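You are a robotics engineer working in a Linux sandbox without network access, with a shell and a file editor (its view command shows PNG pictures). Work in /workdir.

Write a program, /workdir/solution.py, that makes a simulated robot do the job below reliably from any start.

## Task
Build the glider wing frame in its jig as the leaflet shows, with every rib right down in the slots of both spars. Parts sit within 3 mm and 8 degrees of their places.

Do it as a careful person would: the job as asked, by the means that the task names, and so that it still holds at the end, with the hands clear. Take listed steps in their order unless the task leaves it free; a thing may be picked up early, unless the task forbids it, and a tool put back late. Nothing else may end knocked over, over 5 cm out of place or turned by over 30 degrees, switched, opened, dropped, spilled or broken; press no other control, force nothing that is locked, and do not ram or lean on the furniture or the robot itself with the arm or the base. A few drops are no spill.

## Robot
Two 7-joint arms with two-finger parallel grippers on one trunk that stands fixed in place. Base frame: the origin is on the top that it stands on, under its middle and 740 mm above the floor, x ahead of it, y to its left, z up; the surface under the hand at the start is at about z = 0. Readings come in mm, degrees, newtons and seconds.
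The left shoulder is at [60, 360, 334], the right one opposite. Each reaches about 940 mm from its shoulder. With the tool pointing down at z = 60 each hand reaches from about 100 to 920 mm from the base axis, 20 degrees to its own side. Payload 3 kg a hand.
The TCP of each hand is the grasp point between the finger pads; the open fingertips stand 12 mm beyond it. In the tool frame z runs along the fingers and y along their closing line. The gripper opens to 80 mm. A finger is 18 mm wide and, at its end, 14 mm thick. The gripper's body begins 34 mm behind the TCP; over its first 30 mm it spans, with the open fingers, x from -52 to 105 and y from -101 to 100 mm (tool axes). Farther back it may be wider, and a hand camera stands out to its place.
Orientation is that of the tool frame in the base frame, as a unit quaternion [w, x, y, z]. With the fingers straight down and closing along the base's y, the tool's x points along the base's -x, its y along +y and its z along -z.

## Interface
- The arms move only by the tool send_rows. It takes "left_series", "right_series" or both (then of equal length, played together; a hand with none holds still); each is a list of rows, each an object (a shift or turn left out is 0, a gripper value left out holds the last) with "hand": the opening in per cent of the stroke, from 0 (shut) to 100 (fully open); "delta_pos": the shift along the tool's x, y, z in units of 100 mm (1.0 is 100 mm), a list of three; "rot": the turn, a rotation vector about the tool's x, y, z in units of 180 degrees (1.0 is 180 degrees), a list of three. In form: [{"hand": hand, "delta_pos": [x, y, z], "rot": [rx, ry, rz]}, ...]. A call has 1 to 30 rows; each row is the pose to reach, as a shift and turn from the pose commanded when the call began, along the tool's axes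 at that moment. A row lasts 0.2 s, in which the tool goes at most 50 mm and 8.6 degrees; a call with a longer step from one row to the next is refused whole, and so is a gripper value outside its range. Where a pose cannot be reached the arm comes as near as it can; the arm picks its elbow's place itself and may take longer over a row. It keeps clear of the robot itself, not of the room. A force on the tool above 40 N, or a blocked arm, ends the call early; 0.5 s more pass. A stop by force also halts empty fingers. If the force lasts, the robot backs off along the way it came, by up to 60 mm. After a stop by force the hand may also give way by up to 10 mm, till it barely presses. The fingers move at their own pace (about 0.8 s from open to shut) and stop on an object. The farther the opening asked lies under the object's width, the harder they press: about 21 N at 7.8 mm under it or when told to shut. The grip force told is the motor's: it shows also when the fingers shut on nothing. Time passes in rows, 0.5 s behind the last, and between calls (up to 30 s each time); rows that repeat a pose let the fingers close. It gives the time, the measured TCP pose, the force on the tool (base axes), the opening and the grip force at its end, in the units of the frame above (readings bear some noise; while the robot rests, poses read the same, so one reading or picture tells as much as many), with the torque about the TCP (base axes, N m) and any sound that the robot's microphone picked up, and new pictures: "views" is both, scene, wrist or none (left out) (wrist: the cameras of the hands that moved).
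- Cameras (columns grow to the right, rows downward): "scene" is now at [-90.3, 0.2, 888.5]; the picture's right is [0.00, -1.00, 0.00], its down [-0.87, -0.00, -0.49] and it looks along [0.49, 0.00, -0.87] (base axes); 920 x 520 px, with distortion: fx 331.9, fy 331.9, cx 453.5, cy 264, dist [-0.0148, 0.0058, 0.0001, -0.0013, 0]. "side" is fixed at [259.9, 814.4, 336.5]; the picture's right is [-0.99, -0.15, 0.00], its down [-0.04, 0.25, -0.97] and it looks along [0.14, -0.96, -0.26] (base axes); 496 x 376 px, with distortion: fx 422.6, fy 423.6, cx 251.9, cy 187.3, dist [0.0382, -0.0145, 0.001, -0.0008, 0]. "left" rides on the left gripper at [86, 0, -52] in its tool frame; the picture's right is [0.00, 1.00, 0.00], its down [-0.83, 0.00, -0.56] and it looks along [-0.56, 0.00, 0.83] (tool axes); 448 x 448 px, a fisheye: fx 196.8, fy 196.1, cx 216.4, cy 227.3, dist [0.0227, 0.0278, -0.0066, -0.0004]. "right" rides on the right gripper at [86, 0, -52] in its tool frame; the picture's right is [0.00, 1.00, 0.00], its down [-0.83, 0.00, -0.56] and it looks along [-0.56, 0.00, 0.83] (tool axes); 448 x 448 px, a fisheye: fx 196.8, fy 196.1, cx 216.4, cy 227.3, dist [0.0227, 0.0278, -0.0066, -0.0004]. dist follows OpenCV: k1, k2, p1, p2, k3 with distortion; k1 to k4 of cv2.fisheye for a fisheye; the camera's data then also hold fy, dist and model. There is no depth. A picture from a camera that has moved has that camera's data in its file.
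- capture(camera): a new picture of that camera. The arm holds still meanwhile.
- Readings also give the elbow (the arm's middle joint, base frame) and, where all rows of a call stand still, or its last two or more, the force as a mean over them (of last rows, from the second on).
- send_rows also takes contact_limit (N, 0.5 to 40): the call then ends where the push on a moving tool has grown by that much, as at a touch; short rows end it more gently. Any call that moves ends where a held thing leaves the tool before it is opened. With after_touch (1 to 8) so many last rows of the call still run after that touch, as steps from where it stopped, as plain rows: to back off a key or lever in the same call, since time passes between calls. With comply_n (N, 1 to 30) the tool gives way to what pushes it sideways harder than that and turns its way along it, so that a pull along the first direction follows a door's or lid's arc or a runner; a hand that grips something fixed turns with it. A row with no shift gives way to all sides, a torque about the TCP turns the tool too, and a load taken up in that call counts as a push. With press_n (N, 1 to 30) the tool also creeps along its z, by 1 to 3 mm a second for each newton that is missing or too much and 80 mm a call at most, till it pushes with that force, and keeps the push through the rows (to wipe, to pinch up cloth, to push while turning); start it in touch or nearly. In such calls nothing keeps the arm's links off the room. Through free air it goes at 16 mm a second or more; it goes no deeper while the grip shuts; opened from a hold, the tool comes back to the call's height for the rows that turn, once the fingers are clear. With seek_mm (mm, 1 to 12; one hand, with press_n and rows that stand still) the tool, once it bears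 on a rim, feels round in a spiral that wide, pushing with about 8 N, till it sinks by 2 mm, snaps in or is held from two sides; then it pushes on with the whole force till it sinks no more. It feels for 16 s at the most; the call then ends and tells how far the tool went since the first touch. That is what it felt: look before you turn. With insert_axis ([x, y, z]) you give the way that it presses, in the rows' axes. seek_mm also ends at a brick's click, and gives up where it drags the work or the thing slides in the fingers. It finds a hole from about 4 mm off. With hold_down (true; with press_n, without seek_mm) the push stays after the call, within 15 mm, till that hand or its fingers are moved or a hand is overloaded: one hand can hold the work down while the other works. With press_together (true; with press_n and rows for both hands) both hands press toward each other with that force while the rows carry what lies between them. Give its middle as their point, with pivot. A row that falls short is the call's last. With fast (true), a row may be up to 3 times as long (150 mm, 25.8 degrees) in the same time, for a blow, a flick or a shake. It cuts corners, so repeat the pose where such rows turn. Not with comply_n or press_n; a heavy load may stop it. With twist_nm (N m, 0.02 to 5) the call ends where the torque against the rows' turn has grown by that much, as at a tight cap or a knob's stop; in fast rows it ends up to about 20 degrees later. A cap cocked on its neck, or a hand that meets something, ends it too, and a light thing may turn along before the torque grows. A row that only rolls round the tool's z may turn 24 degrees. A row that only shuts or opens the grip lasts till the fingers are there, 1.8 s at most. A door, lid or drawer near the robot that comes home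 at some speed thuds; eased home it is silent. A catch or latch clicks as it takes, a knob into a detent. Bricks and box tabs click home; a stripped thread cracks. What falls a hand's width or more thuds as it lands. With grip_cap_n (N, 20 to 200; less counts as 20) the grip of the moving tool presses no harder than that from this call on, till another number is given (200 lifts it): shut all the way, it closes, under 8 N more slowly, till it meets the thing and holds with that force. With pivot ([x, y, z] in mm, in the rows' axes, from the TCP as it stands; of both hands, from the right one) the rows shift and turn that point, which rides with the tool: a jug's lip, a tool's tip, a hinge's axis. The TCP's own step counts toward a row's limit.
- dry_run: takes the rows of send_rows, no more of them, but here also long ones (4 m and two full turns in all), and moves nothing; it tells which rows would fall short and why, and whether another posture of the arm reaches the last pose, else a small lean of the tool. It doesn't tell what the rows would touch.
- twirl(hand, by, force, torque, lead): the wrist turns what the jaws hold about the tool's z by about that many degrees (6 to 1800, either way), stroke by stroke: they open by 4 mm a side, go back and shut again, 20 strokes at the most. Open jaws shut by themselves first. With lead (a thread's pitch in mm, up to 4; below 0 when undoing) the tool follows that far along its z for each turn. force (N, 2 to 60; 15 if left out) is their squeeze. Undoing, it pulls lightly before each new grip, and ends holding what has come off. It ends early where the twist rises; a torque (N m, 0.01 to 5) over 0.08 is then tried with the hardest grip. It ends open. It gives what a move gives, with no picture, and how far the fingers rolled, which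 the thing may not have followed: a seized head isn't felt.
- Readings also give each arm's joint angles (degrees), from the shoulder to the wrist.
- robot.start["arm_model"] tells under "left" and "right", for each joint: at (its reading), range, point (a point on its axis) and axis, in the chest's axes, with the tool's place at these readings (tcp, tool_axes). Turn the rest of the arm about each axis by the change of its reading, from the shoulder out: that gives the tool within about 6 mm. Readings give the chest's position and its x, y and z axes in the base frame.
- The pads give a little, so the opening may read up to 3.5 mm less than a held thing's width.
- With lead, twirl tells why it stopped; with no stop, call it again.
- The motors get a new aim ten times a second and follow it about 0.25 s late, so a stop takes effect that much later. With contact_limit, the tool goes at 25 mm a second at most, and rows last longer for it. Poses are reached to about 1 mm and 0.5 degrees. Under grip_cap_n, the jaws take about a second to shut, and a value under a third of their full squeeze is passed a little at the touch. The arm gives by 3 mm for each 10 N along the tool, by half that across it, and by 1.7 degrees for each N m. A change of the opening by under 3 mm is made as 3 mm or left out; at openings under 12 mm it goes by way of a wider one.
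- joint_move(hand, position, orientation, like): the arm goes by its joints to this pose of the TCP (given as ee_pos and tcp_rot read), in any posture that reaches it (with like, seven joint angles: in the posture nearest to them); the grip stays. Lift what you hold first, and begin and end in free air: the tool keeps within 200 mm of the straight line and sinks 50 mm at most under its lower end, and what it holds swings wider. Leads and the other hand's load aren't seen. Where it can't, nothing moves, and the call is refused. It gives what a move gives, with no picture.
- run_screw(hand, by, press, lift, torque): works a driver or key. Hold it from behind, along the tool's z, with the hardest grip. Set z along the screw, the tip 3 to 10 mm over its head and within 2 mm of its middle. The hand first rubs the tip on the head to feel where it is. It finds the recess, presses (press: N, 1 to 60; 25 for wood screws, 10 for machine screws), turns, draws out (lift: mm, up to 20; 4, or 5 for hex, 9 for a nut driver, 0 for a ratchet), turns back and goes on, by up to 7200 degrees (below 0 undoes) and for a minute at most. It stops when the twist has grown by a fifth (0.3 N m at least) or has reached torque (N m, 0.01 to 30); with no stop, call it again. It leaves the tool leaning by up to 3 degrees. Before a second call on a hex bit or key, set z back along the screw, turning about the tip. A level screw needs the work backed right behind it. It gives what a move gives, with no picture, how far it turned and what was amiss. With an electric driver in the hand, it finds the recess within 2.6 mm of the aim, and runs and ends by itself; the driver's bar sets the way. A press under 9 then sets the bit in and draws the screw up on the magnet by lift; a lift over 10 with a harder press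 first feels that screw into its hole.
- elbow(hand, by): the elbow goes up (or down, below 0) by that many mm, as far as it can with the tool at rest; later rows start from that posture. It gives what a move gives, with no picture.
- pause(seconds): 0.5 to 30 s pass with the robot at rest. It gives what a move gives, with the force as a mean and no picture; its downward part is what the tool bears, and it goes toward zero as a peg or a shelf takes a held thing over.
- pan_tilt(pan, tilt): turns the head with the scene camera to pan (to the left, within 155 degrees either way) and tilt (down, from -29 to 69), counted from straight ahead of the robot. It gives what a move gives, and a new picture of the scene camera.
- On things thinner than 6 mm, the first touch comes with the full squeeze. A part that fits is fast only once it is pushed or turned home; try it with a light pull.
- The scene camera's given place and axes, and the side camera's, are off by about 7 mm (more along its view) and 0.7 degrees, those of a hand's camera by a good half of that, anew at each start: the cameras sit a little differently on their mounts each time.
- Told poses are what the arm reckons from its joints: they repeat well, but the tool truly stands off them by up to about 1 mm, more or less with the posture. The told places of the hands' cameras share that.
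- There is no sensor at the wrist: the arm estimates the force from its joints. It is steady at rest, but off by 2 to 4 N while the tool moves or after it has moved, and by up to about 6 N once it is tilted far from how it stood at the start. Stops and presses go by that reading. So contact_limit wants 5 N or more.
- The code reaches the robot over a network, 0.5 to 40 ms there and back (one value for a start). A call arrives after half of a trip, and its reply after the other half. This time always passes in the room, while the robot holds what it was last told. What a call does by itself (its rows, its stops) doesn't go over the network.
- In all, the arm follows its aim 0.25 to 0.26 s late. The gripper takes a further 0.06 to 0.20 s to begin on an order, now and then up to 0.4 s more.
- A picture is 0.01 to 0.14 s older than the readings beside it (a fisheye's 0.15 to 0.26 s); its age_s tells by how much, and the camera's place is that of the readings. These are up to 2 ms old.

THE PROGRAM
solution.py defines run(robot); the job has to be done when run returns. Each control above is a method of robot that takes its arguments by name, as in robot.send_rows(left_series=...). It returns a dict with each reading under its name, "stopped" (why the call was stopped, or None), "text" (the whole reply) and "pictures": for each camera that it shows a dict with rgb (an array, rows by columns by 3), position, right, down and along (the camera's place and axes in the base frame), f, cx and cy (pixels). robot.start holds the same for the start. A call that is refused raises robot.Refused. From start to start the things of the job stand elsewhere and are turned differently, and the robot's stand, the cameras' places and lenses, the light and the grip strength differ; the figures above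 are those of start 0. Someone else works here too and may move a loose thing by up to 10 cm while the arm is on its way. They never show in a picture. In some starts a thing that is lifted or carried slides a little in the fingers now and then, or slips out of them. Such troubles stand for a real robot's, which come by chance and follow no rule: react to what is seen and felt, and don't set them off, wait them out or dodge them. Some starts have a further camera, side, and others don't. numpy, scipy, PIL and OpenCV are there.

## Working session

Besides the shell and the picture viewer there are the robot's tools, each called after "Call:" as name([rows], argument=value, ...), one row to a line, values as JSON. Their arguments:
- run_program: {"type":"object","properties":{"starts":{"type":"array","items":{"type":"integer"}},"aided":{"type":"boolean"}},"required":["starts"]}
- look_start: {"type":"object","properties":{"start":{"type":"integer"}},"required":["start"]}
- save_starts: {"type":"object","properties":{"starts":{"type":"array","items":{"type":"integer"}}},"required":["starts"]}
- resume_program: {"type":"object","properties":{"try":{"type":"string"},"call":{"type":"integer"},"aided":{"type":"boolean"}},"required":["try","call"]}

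Start 0 reads:
t: 0.0
left_ee_pos: [643.0, 221.8, 267.8]
left_tcp_rot: [0.0, 0.001, 1.0, 0.0]
left_force: [0.0, 0.0, 0.0]
left_wrist_torque: [0.0, 0.0, 0.0]
left_finger_gap: 80.1
left_gripper_force: 0.0
left_joint angles: [8.7, 12.4, 4.8, 112.2, -1.3, 55.4, 14.1]
left_elbow: [206.0, 331.0, 625.2]
right_ee_pos: [616.7, -281.6, 329.9]
right_tcp_rot: [0.0, 0.0, 1.0, 0.0]
right_force: [0.0, 0.0, 0.0]
right_wrist_torque: [0.0, 0.0, 0.0]
right_finger_gap: 80.1
right_gripper_force: 0.1
right_joint angles: [4.8, 2.6, 3.3, 115.6, -0.2, 61.7, 8.1]
right_elbow: [155.9, -347.0, 645.9]
chest position: [-0.2, 0.1, 334.1]
chest axes: [[1.0, -0.0004, 0.0], [0.0004, 1.0, 0.0], [0.0, 0.0, 1.0]]
head pan, tilt: [0.2, 60.8]
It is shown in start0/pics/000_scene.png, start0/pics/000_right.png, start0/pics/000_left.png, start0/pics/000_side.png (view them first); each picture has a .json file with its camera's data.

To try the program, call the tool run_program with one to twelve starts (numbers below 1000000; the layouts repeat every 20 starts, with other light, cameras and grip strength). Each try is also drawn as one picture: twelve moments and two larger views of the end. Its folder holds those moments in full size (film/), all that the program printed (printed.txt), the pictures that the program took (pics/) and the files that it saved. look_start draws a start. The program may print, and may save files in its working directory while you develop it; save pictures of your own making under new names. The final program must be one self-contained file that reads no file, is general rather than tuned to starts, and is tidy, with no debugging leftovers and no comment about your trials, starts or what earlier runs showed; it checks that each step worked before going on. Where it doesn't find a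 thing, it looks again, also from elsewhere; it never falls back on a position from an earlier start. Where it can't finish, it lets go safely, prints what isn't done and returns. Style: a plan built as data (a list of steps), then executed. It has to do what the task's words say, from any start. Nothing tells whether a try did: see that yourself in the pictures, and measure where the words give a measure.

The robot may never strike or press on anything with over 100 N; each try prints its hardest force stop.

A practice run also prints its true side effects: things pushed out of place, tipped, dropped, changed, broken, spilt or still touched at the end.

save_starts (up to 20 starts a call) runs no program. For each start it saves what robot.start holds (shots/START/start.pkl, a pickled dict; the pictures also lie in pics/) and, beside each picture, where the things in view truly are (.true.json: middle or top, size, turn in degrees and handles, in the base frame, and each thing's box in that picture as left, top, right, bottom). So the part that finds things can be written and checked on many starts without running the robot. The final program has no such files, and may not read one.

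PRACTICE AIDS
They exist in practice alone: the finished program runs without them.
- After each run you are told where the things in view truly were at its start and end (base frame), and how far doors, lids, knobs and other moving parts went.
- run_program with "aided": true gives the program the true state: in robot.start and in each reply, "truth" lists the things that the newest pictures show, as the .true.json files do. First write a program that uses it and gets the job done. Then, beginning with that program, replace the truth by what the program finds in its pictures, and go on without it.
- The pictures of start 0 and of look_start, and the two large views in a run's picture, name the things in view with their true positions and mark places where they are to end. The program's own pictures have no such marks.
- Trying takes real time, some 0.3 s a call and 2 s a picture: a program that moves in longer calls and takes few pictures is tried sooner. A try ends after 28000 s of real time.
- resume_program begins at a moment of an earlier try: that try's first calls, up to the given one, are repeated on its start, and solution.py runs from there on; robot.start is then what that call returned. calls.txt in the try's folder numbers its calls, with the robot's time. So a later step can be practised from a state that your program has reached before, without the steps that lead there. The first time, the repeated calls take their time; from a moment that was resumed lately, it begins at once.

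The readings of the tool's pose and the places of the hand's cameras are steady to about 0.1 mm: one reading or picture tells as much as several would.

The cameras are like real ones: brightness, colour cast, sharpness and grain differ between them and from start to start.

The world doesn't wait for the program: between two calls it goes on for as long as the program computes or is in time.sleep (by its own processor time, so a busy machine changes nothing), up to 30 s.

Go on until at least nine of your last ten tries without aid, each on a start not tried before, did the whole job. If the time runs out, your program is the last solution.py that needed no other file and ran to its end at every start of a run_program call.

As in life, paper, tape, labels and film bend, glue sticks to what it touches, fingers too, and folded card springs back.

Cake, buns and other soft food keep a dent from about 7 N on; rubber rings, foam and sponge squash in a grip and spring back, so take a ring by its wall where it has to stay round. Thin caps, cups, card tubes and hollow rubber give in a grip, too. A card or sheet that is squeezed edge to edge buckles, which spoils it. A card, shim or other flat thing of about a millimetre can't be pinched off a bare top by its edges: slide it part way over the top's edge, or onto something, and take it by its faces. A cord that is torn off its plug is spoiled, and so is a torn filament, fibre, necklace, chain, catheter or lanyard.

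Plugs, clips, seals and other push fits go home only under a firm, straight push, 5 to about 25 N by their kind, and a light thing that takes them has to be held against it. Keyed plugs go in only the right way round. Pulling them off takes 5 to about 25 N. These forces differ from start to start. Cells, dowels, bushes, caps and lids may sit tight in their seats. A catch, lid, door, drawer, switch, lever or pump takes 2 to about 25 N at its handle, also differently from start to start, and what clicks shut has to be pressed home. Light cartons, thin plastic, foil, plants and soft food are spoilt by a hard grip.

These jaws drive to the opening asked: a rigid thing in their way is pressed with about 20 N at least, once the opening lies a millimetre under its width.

```bash
cd /workdir; ls -laR . | head -50; cat start0/pics/*.json; nproc; free -g; python3 --version
```

```text
.:
total 16
drwxr-xr-x  4 agent agent 4096 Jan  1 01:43 .
drwxr-xr-x 22 root  root  4096 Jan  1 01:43 ..
drwxr-xr-x  2 agent agent 4096 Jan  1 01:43 pics
drwxr-xr-x  3 agent agent 4096 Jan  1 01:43 start0

./pics:
total 8
drwxr-xr-x 2 agent agent 4096 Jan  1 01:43 .
drwxr-xr-x 4 agent agent 4096 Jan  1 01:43 ..

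./start0:
total 12
drwxr-xr-x 3 agent agent 4096 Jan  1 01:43 .
drwxr-xr-x 4 agent agent 4096 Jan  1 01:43 ..
drwxr-xr-x 2 agent agent 4096 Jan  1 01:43 pics

./start0/pics:
total 1460
drwxr-xr-x 2 agent agent   4096 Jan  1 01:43 .
drwxr-xr-x 3 agent agent   4096 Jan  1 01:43 ..
-rw-r--r-- 1 agent agent    271 Jan  1  1970 000_left.json
-rw-r--r-- 1 agent agent 253077 Jan  1  1970 000_left.png
-rw-r--r-- 1 agent agent    271 Jan  1  1970 000_right.json
-rw-r--r-- 1 agent agent 291143 Jan  1  1970 000_right.png
-rw-r--r-- 1 agent agent    267 Jan  1  1970 000_scene.json
-rw-r--r-- 1 agent agent 655584 Jan  1  1970 000_scene.png
-rw-r--r-- 1 agent agent    274 Jan  1  1970 000_side.json
-rw-r--r-- 1 agent agent 260211 Jan  1  1970 000_side.png
{"position": [557.3, 223.1, 319.9], "right": [0.0004, 1.0, -0.0005], "down": [0.8273, -0.0002, 0.5617], "along": [0.5617, -0.0006, -0.8273], "f": 196.8, "cx": 216.4, "cy": 227.3, "fy": 196.1, "dist": [0.0227, 0.0278, -0.0066, -0.0004], "model": "fisheye", "age_s": 0.245}{"position": [529.0, -280.9, 381.7], "right": [-0.0011, 1.0, -0.0002], "down": [0.8267, 0.0011, 0.5625], "along": [0.5625, 0.0004, -0.8267], "f": 196.8, "cx": 216.4, "cy": 227.3, "fy": 196.1, "dist": [0.0227, 0.0278, -0.0066, -0.0004], "model": "fisheye", "age_s": 0.209}{"position": [-90.3, 0.2, 888.5], "right": [0.0025, -1.0, 0.0], "down": [-0.873, -0.0022, -0.4878], "along": [0.4878, 0.0012, -0.873], "f": 331.9, "cx": 453.5, "cy": 264.0, "fy": 331.9, "dist": [-0.0148, 0.0058, 0.0001, -0.0013, 0], "model": "radial", "age_s": 0.043}{"position": [259.9, 814.4, 336.5], "right": [-0.9891, -0.1473, 0.0], "down": [-0.0376, 0.2523, -0.9669], "along": [0.1424, -0.9564, -0.2551], "f": 422.6, "cx": 251.9, "cy": 187.3, "fy": 423.6, "dist": [0.0382, -0.0145, 0.001, -0.0008, 0],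 "model": "radial", "age_s": 0.085}2
               total        used        free      shared  buff/cache   available
Mem:               3           0           3           0           0           3
Swap:              0           0           0
Python 3.13.15
```

View /workdir/start0/pics/000_scene.png

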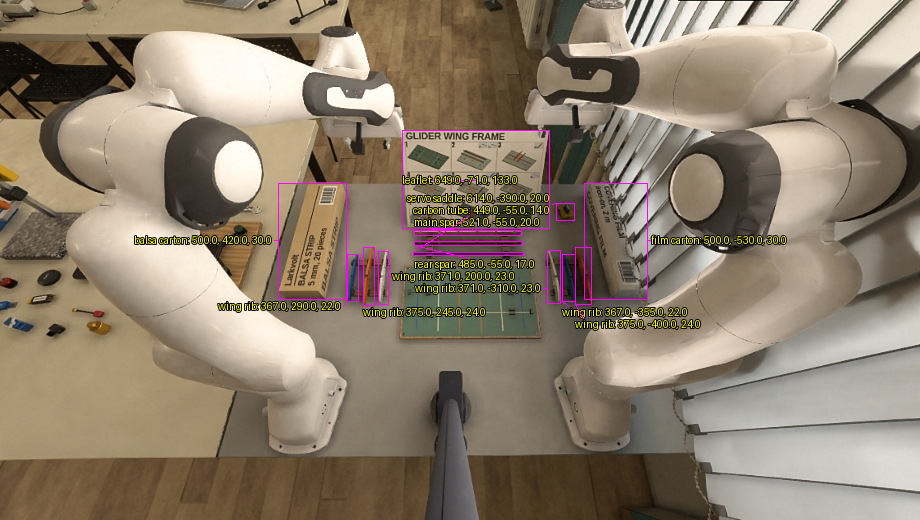

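View /workdir/start0/pics/000_right.png

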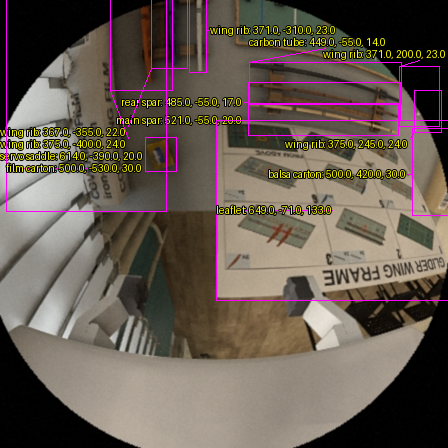

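View /workdir/start0/pics/000_left.png

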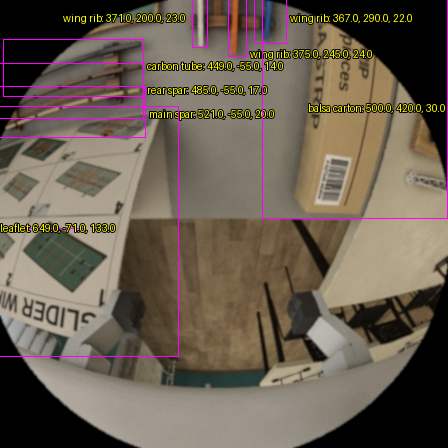

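View /workdir/start0/pics/000_side.png

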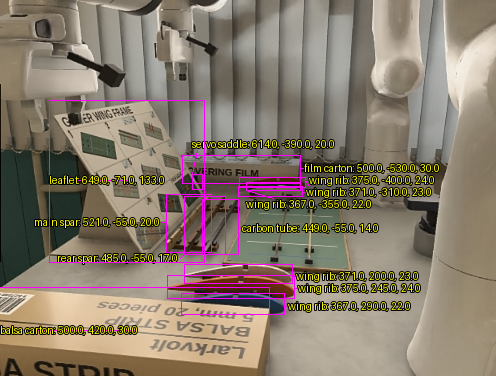

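Call:
save_starts(starts=[0,1,2,3,4,5,6,7,8,9,10,11,12,13,14,15,16,17,18,19])

```text
shots/0: start.pkl, pics/000_scene.true.json, pics/000_right.true.json, pics/000_left.true.json, pics/000_side.true.json
shots/1: start.pkl, pics/000_scene.true.json, pics/000_right.true.json, pics/000_left.true.json, pics/000_side.true.json
shots/2: start.pkl, pics/000_scene.true.json, pics/000_right.true.json, pics/000_left.true.json, pics/000_side.true.json
shots/3: start.pkl, pics/000_scene.true.json, pics/000_right.true.json, pics/000_left.true.json, pics/000_side.true.json
shots/4: start.pkl, pics/000_scene.true.json, pics/000_right.true.json, pics/000_left.true.json, pics/000_side.true.json
shots/5: start.pkl, pics/000_scene.true.json, pics/000_right.true.json, pics/000_left.true.json, pics/000_side.true.json
shots/6: start.pkl, pics/000_scene.true.json, pics/000_right.true.json, pics/000_left.true.json, pics/000_side.true.json
shots/7: start.pkl, pics/000_scene.true.json, pics/000_right.true.json, pics/000_left.true.json, pics/000_side.true.json
shots/8: start.pkl, pics/000_scene.true.json, pics/000_right.true.json, pics/000_left.true.json, pics/000_side.true.json
shots/9: start.pkl, pics/000_scene.true.json, pics/000_right.true.json, pics/000_left.true.json, pics/000_side.true.json
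shots/10: start.pkl, pics/000_scene.true.json, pics/000_right.true.json, pics/000_left.true.json, pics/000_side.true.json
shots/11: start.pkl, pics/000_scene.true.json, pics/000_right.true.json, pics/000_left.true.json, pics/000_side.true.json
shots/12: start.pkl, pics/000_scene.true.json, pics/000_right.true.json, pics/000_left.true.json, pics/000_side.true.json
shots/13: start.pkl, pics/000_scene.true.json, pics/000_right.true.json, pics/000_left.true.json, pics/000_side.true.json
shots/14: start.pkl, pics/000_scene.true.json, pics/000_right.true.json, pics/000_left.true.json, pics/000_side.true.json
shots/15: start.pkl, pics/000_scene.true.json, pics/000_right.true.json, pics/000_left.true.json, pics/000_side.true.json
shots/16: start.pkl, pics/000_scene.true.json, pics/000_right.true.json, pics/000_left.true.json, pics/000_side.true.json
shots/17: start.pkl, pics/000_scene.true.json, pics/000_right.true.json, pics/000_left.true.json, pics/000_side.true.json
shots/18: start.pkl, pics/000_scene.true.json, pics/000_right.true.json, pics/000_left.true.json, pics/000_side.true.json
shots/19: start.pkl, pics/000_scene.true.json, pics/000_right.true.json, pics/000_left.true.json, pics/000_side.true.json
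```

```bash
cd /workdir; ls shots/0 shots/0/pics; cat shots/0/pics/000_scene.true.json; echo; python3 -c "
import pickle
s=pickle.load(open('shots/0/start.pkl','rb'))
for k,v in s.items():
    if k=='pictures':
        for c,p in v.items(): print(c,{a:(b if a!='rgb' else b.shape) for a,b in p.items()})
    else: print(k,repr(v))
"; pip list 2>/dev/null
```

```text
shots/0:
pics
start.pkl

shots/0/pics:
000_left.json
000_left.png
000_left.true.json
000_right.json
000_right.png
000_right.true.json
000_scene.json
000_scene.png
000_scene.true.json
000_side.json
000_side.png
000_side.true.json
{"time_s": 0.0, "things": [{"name": "main spar", "centre": [521.0, -55.0, 20.0], "size": [340.0, 5.0, 20.0], "yaw": -90.0, "tilt": 0, "foot_top_z": [10.0, 30.0], "box": [414, 230, 521, 235]}, {"name": "rear spar", "centre": [485.0, -55.0, 17.0], "size": [340.0, 5.0, 14.0], "yaw": -90.0, "tilt": 0, "foot_top_z": [10.0, 24.0], "box": [414, 241, 522, 245]}, {"name": "wing rib", "centre": [367.0, 290.0, 22.0], "size": [6.0, 160.0, 27.0], "yaw": -90.0, "tilt": 0, "foot_top_z": [8.0, 35.0], "box": [347, 254, 358, 301]}, {"name": "wing rib", "centre": [375.0, 245.0, 24.0], "size": [6.0, 200.0, 31.0], "yaw": -90.0, "tilt": 0, "foot_top_z": [8.0, 39.0], "box": [363, 247, 374, 305]}, {"name": "wing rib", "centre": [371.0, 200.0, 23.0], "size": [6.0, 180.0, 29.0], "yaw": -90.0, "tilt": 0, "foot_top_z": [8.0, 37.0], "box": [378, 251, 388, 304]}, {"name": "wing rib", "centre": [371.0, -310.0, 23.0], "size": [6.0, 180.0, 29.0], "yaw": -90.0, "tilt": 0, "foot_top_z": [8.0, 37.0], "box": [547, 250, 560, 303]}, {"name": "wing rib", "centre": [367.0, -355.0, 22.0], "size": [6.0, 160.0, 27.0], "yaw": -90.0, "tilt": 0, "foot_top_z": [8.0, 35.0], "box": [562, 254, 575, 301]}, {"name": "wing rib", "centre":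 [375.0, -400.0, 24.0], "size": [6.0, 200.0, 31.0], "yaw": -90.0, "tilt": 0, "foot_top_z": [8.0, 39.0], "box": [575, 247, 591, 304]}, {"name": "carbon tube", "centre": [449.0, -55.0, 14.0], "size": [340.0, 8.0, 8.0], "yaw": -90.0, "tilt": 0, "foot_top_z": [10.0, 18.0], "box": [413, 252, 523, 255]}, {"name": "servo saddle", "centre": [614.0, -390.0, 20.0], "size": [52.0, 40.0, 40.0], "yaw": -166.0, "tilt": 0, "foot_top_z": [0.0, 40.0], "box": [556, 203, 574, 220]}, {"name": "leaflet", "centre": [649.0, -71.0, 133.0], "size": [420.0, 193.0, 265.0], "yaw": -90.0, "tilt": 0, "foot_top_z": [0.0, 265.0], "box": [402, 130, 549, 228]}, {"name": "balsa carton", "centre": [500.0, 420.0, 30.0], "size": [400.0, 110.0, 60.0], "yaw": 0.0, "tilt": 0, "foot_top_z": [0.0, 60.0], "box": [278, 183, 346, 299]}, {"name": "film carton", "centre": [500.0, -530.0, 30.0], "size": [400.0, 110.0, 60.0], "yaw": 180.0, "tilt": 0, "foot_top_z": [0.0, 60.0], "box": [584, 183, 647, 299]}]}
stopped None
text 't: 0.0\nleft_ee_pos: [643.0, 221.8, 267.8]\nleft_tcp_rot: [0.0, 0.001, 1.0, 0.0]\nleft_force: [0.0, 0.0, 0.0]\nleft_wrist_torque: [0.0, 0.0, 0.0]\nleft_finger_gap: 80.1\nleft_gripper_force: 0.0\nleft_joint angles: [8.7, 12.4, 4.8, 112.2, -1.3, 55.4, 14.1]\nleft_elbow: [206.0, 331.0, 625.2]\nright_ee_pos: [616.7, -281.6, 329.9]\nright_tcp_rot: [0.0, 0.0, 1.0, 0.0]\nright_force: [0.0, 0.0, 0.0]\nright_wrist_torque: [0.0, 0.0, 0.0]\nright_finger_gap: 80.1\nright_gripper_force: 0.1\nright_joint angles: [4.8, 2.6, 3.3, 115.6, -0.2, 61.7, 8.1]\nright_elbow: [155.9, -347.0, 645.9]\nchest position: [-0.2, 0.1, 334.1]\nchest axes: [[1.0, -0.0004, 0.0], [0.0004, 1.0, 0.0], [0.0, 0.0, 1.0]]\nhead pan, tilt: [0.2, 60.8]'
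t 0.0
left_ee_pos [643.0, 221.8, 267.8]
left_tcp_rot [0.0, 0.001, 1.0, 0.0]
left_force [0.0, 0.0, 0.0]
left_wrist_torque [0.0, 0.0, 0.0]
left_finger_gap 80.1
left_gripper_force 0.0
left_joint angles [8.7, 12.4, 4.8, 112.2, -1.3, 55.4, 14.1]
left_elbow [206.0, 331.0, 625.2]
right_ee_pos [616.7, -281.6, 329.9]
right_tcp_rot [0.0, 0.0, 1.0, 0.0]
right_force [0.0, 0.0, 0.0]
right_wrist_torque [0.0, 0.0, 0.0]
right_finger_gap 80.1
right_gripper_force 0.1
right_joint angles [4.8, 2.6, 3.3, 115.6, -0.2, 61.7, 8.1]
right_elbow [155.9, -347.0, 645.9]
chest position [-0.2, 0.1, 334.1]
chest axes [[1.0, -0.0004, 0.0], [0.0004, 1.0, 0.0], [0.0, 0.0, 1.0]]
head pan, tilt [0.2, 60.8]
scene {'position': array([-9.030e+01,  2.000e-01,  8.885e+02]), 'right': array([ 0.0025, -1.    ,  0.    ]), 'down': array([-0.873 , -0.0022, -0.4878]), 'along': array([ 0.4878,  0.0012, -0.873 ]), 'f': 331.9, 'cx': 453.5, 'cy': 264.0, 'fy': 331.9, 'dist': array([-0.0148,  0.0058,  0.0001, -0.0013,  0.    ]), 'model': 'radial', 'age_s': 0.043, 'rgb': (520, 920, 3)}
right {'position': array([ 529. , -280.9,  381.7]), 'right': array([-1.1e-03,  1.0e+00, -2.0e-04]), 'down': array([0.8267, 0.0011, 0.5625]), 'along': array([ 5.625e-01,  4.000e-04, -8.267e-01]), 'f': 196.8, 'cx': 216.4, 'cy': 227.3, 'fy': 196.1, 'dist': array([ 0.0227,  0.0278, -0.0066, -0.0004]), 'model': 'fisheye', 'age_s': 0.209, 'rgb': (448, 448, 3)}
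left {'position': array([557.3, 223.1, 319.9]), 'right': array([ 4.e-04,  1.e+00, -5.e-04]), 'down': array([ 8.273e-01, -2.000e-04,  5.617e-01]), 'along': array([ 5.617e-01, -6.000e-04, -8.273e-01]), 'f': 196.8, 'cx': 216.4, 'cy': 227.3, 'fy': 196.1, 'dist': array([ 0.0227,  0.0278, -0.0066, -0.0004]), 'model': 'fisheye', 'age_s': 0.245, 'rgb': (448, 448, 3)}
side {'position': array([259.9, 814.4, 336.5]), 'right': array([-0.9891, -0.1473,  0.    ]), 'down': array([-0.0376,  0.2523, -0.9669]), 'along': array([ 0.1424, -0.9564, -0.2551]), 'f': 422.6, 'cx': 251.9, 'cy': 187.3, 'fy': 423.6, 'dist': array([ 0.0382, -0.0145,  0.001 , -0.0008,  0.    ]), 'model': 'radial', 'age_s': 0.085, 'rgb': (376, 496, 3)}
arm_model {'left': {'at': [8.74, 12.41, 4.82, 112.23, -1.27, 55.44, 14.12], 'range': [[-164.0, 164.0], [-99.0, 99.0], [-164.0, 164.0], [6.0, 174.0], [-164.0, 164.0], [-33.0, 179.0], [-209.0, 119.0]], 'point': [[60.0, 360.0, 0.0], [60.0, 360.0, 0.0], [127.1, 349.7, 308.6], [205.4, 330.6, 291.0], [557.8, 243.5, 140.8], [557.8, 243.5, 140.8], [643.0, 222.0, 33.8]], 'axis': [[0.0, 0.0, -1.0], [0.152, 0.9884, 0.0], [-0.2125, 0.0327, -0.9766], [0.2326, 0.9724, -0.0181], [-0.7982, 0.2015, 0.5678], [0.2448, 0.9696, 0.0001], [0.0006, -0.0002, 1.0]], 'slides': [False, False, False, False, False, False, False], 'tcp': [643.0, 222.1, -66.2], 'tool_axes': [[-1.0, 0.0008, 0.0006], [0.0008, 1.0, 0.0002], [-0.0006, 0.0002, -1.0]]}, 'right': {'at': [4.82, 2.63, 3.26, 115.6, -0.17, 61.75, 8.11], 'range': [[-164.0, 164.0], [-99.0, 99.0], [-164.0, 164.0], [6.0, 174.0], [-164.0, 164.0], [-33.0, 179.0], [-209.0, 119.0]], 'point': [[60.0, -360.0, 0.0], [60.0, -360.0, 0.0], [74.5, -358.8, 315.7], [156.1, -347.2, 311.9], [529.6, -293.9, 203.0], [529.6, -293.9, 203.0], [616.8, -281.4, 96.0]], 'axis':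 [[0.0, 0.0, 1.0], [-0.0841, 0.9965, 0.0], [0.0458, 0.0039, 0.9989], [-0.1406, 0.9901, 0.0026], [0.8721, 0.1251, -0.473], [-0.142, 0.9899, 0.0], [0.0004, 0.0001, -1.0]], 'slides': [False, False, False, False, False, False, False], 'tcp': [616.8, -281.3, -4.0], 'tool_axes': [[-1.0, -0.0009, -0.0004], [-0.0009, 1.0, 0.0001], [0.0004, 0.0001, -1.0]]}}
```

View /workdir/shots/0/pics/000_scene.png

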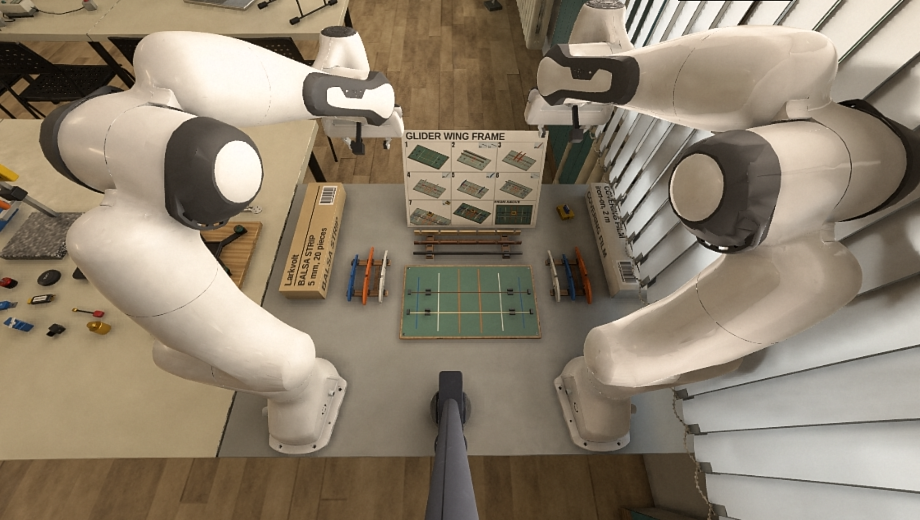

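```bash
cd /workdir; python3 -c "
import json,pickle
for i in range(20):
    s=pickle.load(open(f'shots/{i}/start.pkl','rb'))
    print('---',i,s['left_ee_pos'],s['right_ee_pos'],s['head pan, tilt'],s['chest position'],list(s['pictures']), s['pictures']['scene']['position'], s['pictures']['scene']['f'],s['pictures']['left']['f'])
    t=json.load(open(f'shots/{i}/pics/000_scene.true.json'))
    for th in t['things']: print('   ',th['name'],th['centre'],th['size'],th['yaw'],th['tilt'])
" | head -150
python3 -c "
from PIL import Image
W=Image.new('RGB',(4*460,5*280))
for i in range(20):
    im=Image.open(f'shots/{i}/pics/000_scene.png').crop((230,100,690,380))
    W.paste(im,((i%4)*460,(i//4)*280))
W.save('all.png')
Image.open('shots/0/pics/000_scene.png').crop((330,120,620,350)).resize((1450,1150),Image.LANCZOS).save('z.png')
"
```

```text
--- 0 [643.0, 221.8, 267.8] [616.7, -281.6, 329.9] [0.2, 60.8] [-0.2, 0.1, 334.1] ['scene', 'right', 'left', 'side'] [-9.030e+01  2.000e-01  8.885e+02] 331.9 196.8
    main spar [521.0, -55.0, 20.0] [340.0, 5.0, 20.0] -90.0 0
    rear spar [485.0, -55.0, 17.0] [340.0, 5.0, 14.0] -90.0 0
    wing rib [367.0, 290.0, 22.0] [6.0, 160.0, 27.0] -90.0 0
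    wing rib [375.0, 245.0, 24.0] [6.0, 200.0, 31.0] -90.0 0
    wing rib [371.0, 200.0, 23.0] [6.0, 180.0, 29.0] -90.0 0
    wing rib [371.0, -310.0, 23.0] [6.0, 180.0, 29.0] -90.0 0
    wing rib [367.0, -355.0, 22.0] [6.0, 160.0, 27.0] -90.0 0
    wing rib [375.0, -400.0, 24.0] [6.0, 200.0, 31.0] -90.0 0
    carbon tube [449.0, -55.0, 14.0] [340.0, 8.0, 8.0] -90.0 0
    servo saddle [614.0, -390.0, 20.0] [52.0, 40.0, 40.0] -166.0 0
    leaflet [649.0, -71.0, 133.0] [420.0, 193.0, 265.0] -90.0 0
    balsa carton [500.0, 420.0, 30.0] [400.0, 110.0, 60.0] 0.0 0
    film carton [500.0, -530.0, 30.0] [400.0, 110.0, 60.0] 180.0 0
--- 1 [555.8, 256.6, 255.0] [525.4, -194.8, 266.2] [5.3, 61.3] [-0.0, 0.0, 334.0] ['scene', 'right', 'left', 'side'] [-91.3   6.4 887.8] 324.2 196.8
    main spar [521.0, -55.0, 20.0] [340.0, 5.0, 20.0] -90.0 0
    rear spar [485.0, -55.0, 17.0] [340.0, 5.0, 14.0] -90.0 0
    wing rib [367.0, 290.0, 22.0] [6.0, 160.0, 27.0] -90.0 0
    wing rib [375.0, 245.0, 24.0] [6.0, 200.0, 31.0] -90.0 0
    wing rib [371.0, 200.0, 23.0] [6.0, 180.0, 29.0] -90.0 0
    wing rib [371.0, -310.0, 23.0] [6.0, 180.0, 29.0] -90.0 0
    wing rib [367.0, -355.0, 22.0] [6.0, 160.0, 27.0] -90.0 0
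    wing rib [375.0, -400.0, 24.0] [6.0, 200.0, 31.0] -90.0 0
    carbon tube [430.0, -68.0, 4.0] [340.0, 8.0, 8.0] -90.0 0
    servo saddle [642.0, -339.0, 20.0] [52.0, 40.0, 40.0] 123.0 0
    leaflet [650.0, -47.0, 133.0] [420.0, 193.0, 265.0] -91.0 0
    balsa carton [500.0, 420.0, 30.0] [400.0, 110.0, 60.0] 0.0 0
    film carton [500.0, -530.0, 30.0] [400.0, 110.0, 60.0] 180.0 0
--- 2 [598.4, 164.0, 339.0] [557.0, -291.2, 302.3] [-10.4, 59.0] [-0.1, 0.0, 334.0] ['scene', 'right', 'left', 'side'] [-89.2 -12.9 890.7] 326.3 196.8
    main spar [521.0, -105.0, 20.0] [340.0, 5.0, 20.0] -90.0 0
    rear spar [485.0, -105.0, 17.0] [340.0, 5.0, 14.0] -90.0 0
    wing rib [367.0, 240.0, 22.0] [6.0, 160.0, 27.0] -90.0 0
    wing rib [375.0, 195.0, 24.0] [6.0, 200.0, 31.0] -90.0 0
    wing rib [371.0, 150.0, 23.0] [6.0, 180.0, 29.0] -90.0 0
    wing rib [371.0, -360.0, 23.0] [6.0, 180.0, 29.0] -90.0 0
    wing rib [367.0, -405.0, 22.0] [6.0, 160.0, 27.0] -90.0 0
    wing rib [375.0, -450.0, 24.0] [6.0, 200.0, 31.0] -90.0 0
    carbon tube [449.0, -105.0, 14.0] [340.0, 8.0, 8.0] -90.0 0
    servo saddle [582.0, -460.0, 20.0] [52.0, 40.0, 40.0] -132.0 0
    leaflet [644.0, -97.0, 133.0] [420.0, 193.0, 265.0] -91.0 0
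    balsa carton [500.0, 370.0, 30.0] [400.0, 110.0, 60.0] 0.0 0
    film carton [500.0, -580.0, 30.0] [400.0, 110.0, 60.0] -180.0 0
--- 3 [513.2, 185.1, 295.6] [636.5, -277.8, 263.2] [-18.2, 61.0] [0.0, -0.1, 334.0] ['scene', 'right', 'left', 'side'] [-94.1 -21.6 888.2] 328.1 196.8
    main spar [521.0, -55.0, 20.0] [340.0, 5.0, 20.0] -90.0 0
    rear spar [485.0, -55.0, 17.0] [340.0, 5.0, 14.0] -90.0 0
    wing rib [367.0, 290.0, 22.0] [6.0, 160.0, 27.0] -90.0 0
    wing rib [375.0, 245.0, 24.0] [6.0, 200.0, 31.0] -90.0 0
    wing rib [371.0, 200.0, 23.0] [6.0, 180.0, 29.0] -90.0 0
    wing rib [371.0, -310.0, 23.0] [6.0, 180.0, 29.0] -90.0 0
    wing rib [367.0, -355.0, 22.0] [6.0, 160.0, 27.0] -90.0 0
    wing rib [375.0, -400.0, 24.0] [6.0, 200.0, 31.0] -90.0 0
    carbon tube [449.0, -55.0, 14.0] [340.0, 8.0, 8.0] -90.0 0
    servo saddle [651.0, -336.0, 20.0] [52.0, 40.0, 40.0] 78.0 0
    leaflet [644.0, -28.0, 133.0] [420.0, 193.0, 265.0] -92.0 0
    balsa carton [500.0, 420.0, 30.0] [400.0, 110.0, 60.0] 0.0 0
    film carton [500.0, -530.0, 30.0] [400.0, 110.0, 60.0] 180.0 0
--- 4 [597.5, 185.5, 294.8] [512.3, -167.7, 324.5] [-7.0, 57.5] [-0.0, -0.0, 334.1] ['scene', 'right', 'left', 'side'] [-86.7  -9.  892.6] 433.8 196.8
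    main spar [521.0, -55.0, 20.0] [340.0, 5.0, 20.0] -90.0 0
    rear spar [485.0, -55.0, 17.0] [340.0, 5.0, 14.0] -90.0 0
    wing rib [367.0, 290.0, 22.0] [6.0, 160.0, 27.0] -90.0 0
    wing rib [375.0, 245.0, 24.0] [6.0, 200.0, 31.0] -90.0 0
    wing rib [371.0, 200.0, 23.0] [6.0, 180.0, 29.0] -90.0 0
    wing rib [371.0, -310.0, 23.0] [6.0, 180.0, 29.0] -90.0 0
    wing rib [367.0, -355.0, 22.0] [6.0, 160.0, 27.0] -90.0 0
    wing rib [375.0, -400.0, 24.0] [6.0, 200.0, 31.0] -90.0 0
    carbon tube [449.0, -55.0, 14.0] [340.0, 8.0, 8.0] -90.0 0
    servo saddle [674.0, -320.0, 20.0] [52.0, 40.0, 40.0] 94.0 0
    leaflet [645.0, -64.0, 133.0] [420.0, 193.0, 265.0] -88.0 0
    balsa carton [500.0, 420.0, 30.0] [400.0, 110.0, 60.0] 0.0 0
--- 5 [545.8, 261.3, 293.7] [651.8, -230.9, 305.6] [-5.2, 57.1] [-0.2, 0.0, 333.9] ['scene', 'right', 'left', 'side'] [-85.9  -6.7 893.2] 439.3 196.8
    main spar [521.0, -55.0, 20.0] [340.0, 5.0, 20.0] -90.0 0
    rear spar [485.0, -55.0, 17.0] [340.0, 5.0, 14.0] -90.0 0
    wing rib [367.0, 290.0, 22.0] [6.0, 160.0, 27.0] -90.0 0
    wing rib [375.0, 245.0, 24.0] [6.0, 200.0, 31.0] -90.0 0
    wing rib [371.0, 200.0, 23.0] [6.0, 180.0, 29.0] -90.0 0
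    wing rib [371.0, -310.0, 23.0] [6.0, 180.0, 29.0] -90.0 0
    wing rib [367.0, -355.0, 22.0] [6.0, 160.0, 27.0] -90.0 0
    wing rib [375.0, -400.0, 24.0] [6.0, 200.0, 31.0] -90.0 0
    carbon tube [449.0, -55.0, 14.0] [340.0, 8.0, 8.0] -90.0 0
    servo saddle [674.0, -343.0, 20.0] [52.0, 40.0, 40.0] -62.0 0
    leaflet [642.0, -67.0, 133.0] [420.0, 193.0, 265.0] -89.0 0
    balsa carton [500.0, 420.0, 30.0] [400.0, 110.0, 60.0] 0.0 0
    film carton [500.0, -530.0, 30.0] [400.0, 110.0, 60.0] -180.0 0
--- 6 [542.8, 187.2, 279.5] [558.1, -188.0, 317.2] [-8.2, 59.4] [0.0, -0.2, 334.0] ['scene', 'right', 'left', 'side'] [-89.3 -10.2 890.2] 395.3 196.8
    main spar [521.0, -55.0, 20.0] [340.0, 5.0, 20.0] -90.0 0
    rear spar [485.0, -55.0, 17.0] [340.0, 5.0, 14.0] -90.0 0
    wing rib [367.0, 290.0, 22.0] [6.0, 160.0, 27.0] -90.0 0
    wing rib [375.0, 245.0, 24.0] [6.0, 200.0, 31.0] -90.0 0
    wing rib [371.0, 200.0, 23.0] [6.0, 180.0, 29.0] -90.0 0
    wing rib [371.0, -310.0, 23.0] [6.0, 180.0, 29.0] -90.0 0
    wing rib [367.0, -355.0, 22.0] [6.0, 160.0, 27.0] -90.0 0
    wing rib [375.0, -400.0, 24.0] [6.0, 200.0, 31.0] -90.0 0
    carbon tube [449.0, -55.0, 14.0] [340.0, 8.0, 8.0] -90.0 0
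    servo saddle [548.0, -368.0, 20.0] [52.0, 40.0, 40.0] 46.0 0
    leaflet [652.0, -93.0, 133.0] [420.0, 193.0, 265.0] -91.0 0
    balsa carton [500.0, 420.0, 30.0] [400.0, 110.0, 60.0] 0.0 0
--- 7 [578.5, 273.5, 294.4] [510.9, -235.4, 319.0] [-15.5, 60.7] [0.0, -0.0, 334.0] ['scene', 'right', 'left', 'side'] [-92.8 -18.7 888.6] 386.5 196.8
    main spar [521.0, -55.0, 20.0] [340.0, 5.0, 20.0] -90.0 0
    rear spar [485.0, -55.0, 17.0] [340.0, 5.0, 14.0] -90.0 0
    wing rib [367.0, 290.0, 22.0] [6.0, 160.0, 27.0] -90.0 0
    wing rib [375.0, 245.0, 24.0] [6.0, 200.0, 31.0] -90.0 0
    wing rib [371.0, 200.0, 23.0] [6.0, 180.0, 29.0] -90.0 0
    wing rib [371.0, -310.0, 23.0] [6.0, 180.0, 29.0] -90.0 0
    wing rib [367.0, -355.0, 22.0] [6.0, 160.0, 27.0] -90.0 0
    wing rib [375.0, -400.0, 24.0] [6.0, 200.0, 31.0] -90.0 0
    carbon tube [449.0, -55.0, 14.0] [340.0, 8.0, 8.0] -90.0 0
    servo saddle [548.0, -330.0, 20.0] [52.0, 40.0, 40.0] 124.0 0
    balsa carton [500.0, 420.0, 30.0] [400.0, 110.0, 60.0] 0.0 0
    leaflet [639.0, -59.0, 133.0] [420.0, 193.0, 265.0] -89.0 0
    film carton [500.0, -530.0, 30.0] [400.0, 110.0, 60.0] -180.0 0
--- 8 [628.2, 140.4, 256.9] [439.0, -279.2, 267.3] [-12.4, 58.3] [0.1, -0.0, 334.0] ['scene', 'right', 'left', 'side'] [-88.8 -15.6 891.7] 424.4 196.8
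    main spar [521.0, -105.0, 20.0] [340.0, 5.0, 20.0] -90.0 0
    rear spar [485.0, -105.0, 17.0] [340.0, 5.0, 14.0] -90.0 0
    wing rib [367.0, 240.0, 22.0] [6.0, 160.0, 27.0] -90.0 0
    wing rib [375.0, 195.0, 24.0] [6.0, 200.0, 31.0] -90.0 0
    wing rib [371.0, 150.0, 23.0] [6.0, 180.0, 29.0] -90.0 0
    wing rib [371.0, -360.0, 23.0] [6.0, 180.0, 29.0] -90.0 0
    wing rib [367.0, -405.0, 22.0] [6.0, 160.0, 27.0] -90.0 0
    wing rib [375.0, -450.0, 24.0] [6.0, 200.0, 31.0] -90.0 0
    carbon tube [449.0, -105.0, 14.0] [340.0, 8.0, 8.0] -90.0 0
    servo saddle [624.0, -374.0, 20.0] [52.0, 40.0, 40.0] -41.0 0
    leaflet [637.0, -94.0, 133.0] [420.0, 193.0, 265.0] -91.0 0
    balsa carton [500.0, 370.0, 30.0] [400.0, 110.0, 60.0] 0.0 0
    film carton [500.0, -580.0, 30.0] [400.0, 110.0, 60.0] -180.0 0
--- 9 [538.6, 175.1, 319.3] [606.1, -261.0, 275.7] [-8.5, 58.5] [-0.1, 0.1, 333.8] ['scene', 'right', 'left', 'side'] [-88.2 -10.8 891.4] 399.1 196.8
    main spar [521.0, -55.0, 20.0] [340.0, 5.0, 20.0] -90.0 0
    rear spar [485.0, -55.0, 17.0] [340.0, 5.0, 14.0] -90.0 0
    wing rib [367.0, 290.0, 22.0] [6.0, 160.0, 27.0] -90.0 0
    wing rib [375.0, 245.0, 24.0] [6.0, 200.0, 31.0] -90.0 0
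    wing rib [371.0, 200.0, 23.0] [6.0, 180.0, 29.0] -90.0 0
    wing rib [371.0, -310.0, 23.0] [6.0, 180.0, 29.0] -90.0 0
    wing rib [367.0, -355.0, 22.0] [6.0, 160.0, 27.0] -90.0 0
    wing rib [375.0, -400.0, 24.0] [6.0, 200.0, 31.0] -90.0 0
    carbon tube [449.0, -55.0, 14.0] [340.0, 8.0, 8.0] -90.0 0
    servo saddle [610.0, -389.0, 20.0] [52.0, 40.0, 40.0] -179.0 0
    leaflet [647.0, -55.0, 133.0] [420.0, 193.0, 265.0] -90.0 0
    film carton [500.0, -530.0, 30.0] [400.0, 110.0, 60.0] -180.0 0
    balsa carton [500.0, 420.0, 30.0] [400.0, 110.0, 60.0] 0.0 0
--- 10 [522.1, 198.4, 254.0] [522.5, -195.9, 273.9] [1.0, 59.3] [-0.2, 0.0, 333.9] ['scene', 'right', 'left', 'side'] [-84.3   1.3 883.6] 406.8 196.8
    main spar [521.0, -55.0, 20.0] [340.0, 5.0, 20.0] -90.0 0
    rear spar [485.0, -55.0, 17.0] [340.0, 5.0, 14.0] -90.0 0
    wing rib [367.0, 290.0, 22.0] [6.0, 160.0, 27.0] -90.0 0
    wing rib [375.0, 245.0, 24.0] [6.0, 200.0, 31.0] -90.0 0
    wing rib [371.0, 200.0, 23.0] [6.0, 180.0, 29.0] -90.0 0
    wing rib [371.0, -310.0, 23.0] [6.0, 180.0, 29.0] -90.0 0
    wing rib [367.0, -355.0, 22.0] [6.0, 160.0, 27.0] -90.0 0
    wing rib [375.0, -400.0, 24.0] [6.0, 200.0, 31.0] -90.0 0
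    carbon tube [449.0, -55.0, 14.0] [340.0, 8.0, 8.0] -90.0 0
    servo saddle [674.0, -317.0, 20.0] [52.0, 40.0, 40.0] 159.0 0
    leaflet [641.0, -30.0, 133.0] [420.0, 193.0, 265.0] -90.0 0Exception ignored on flushing sys.stdout:
BrokenPipeError: [Errno 32] Broken pipe
```

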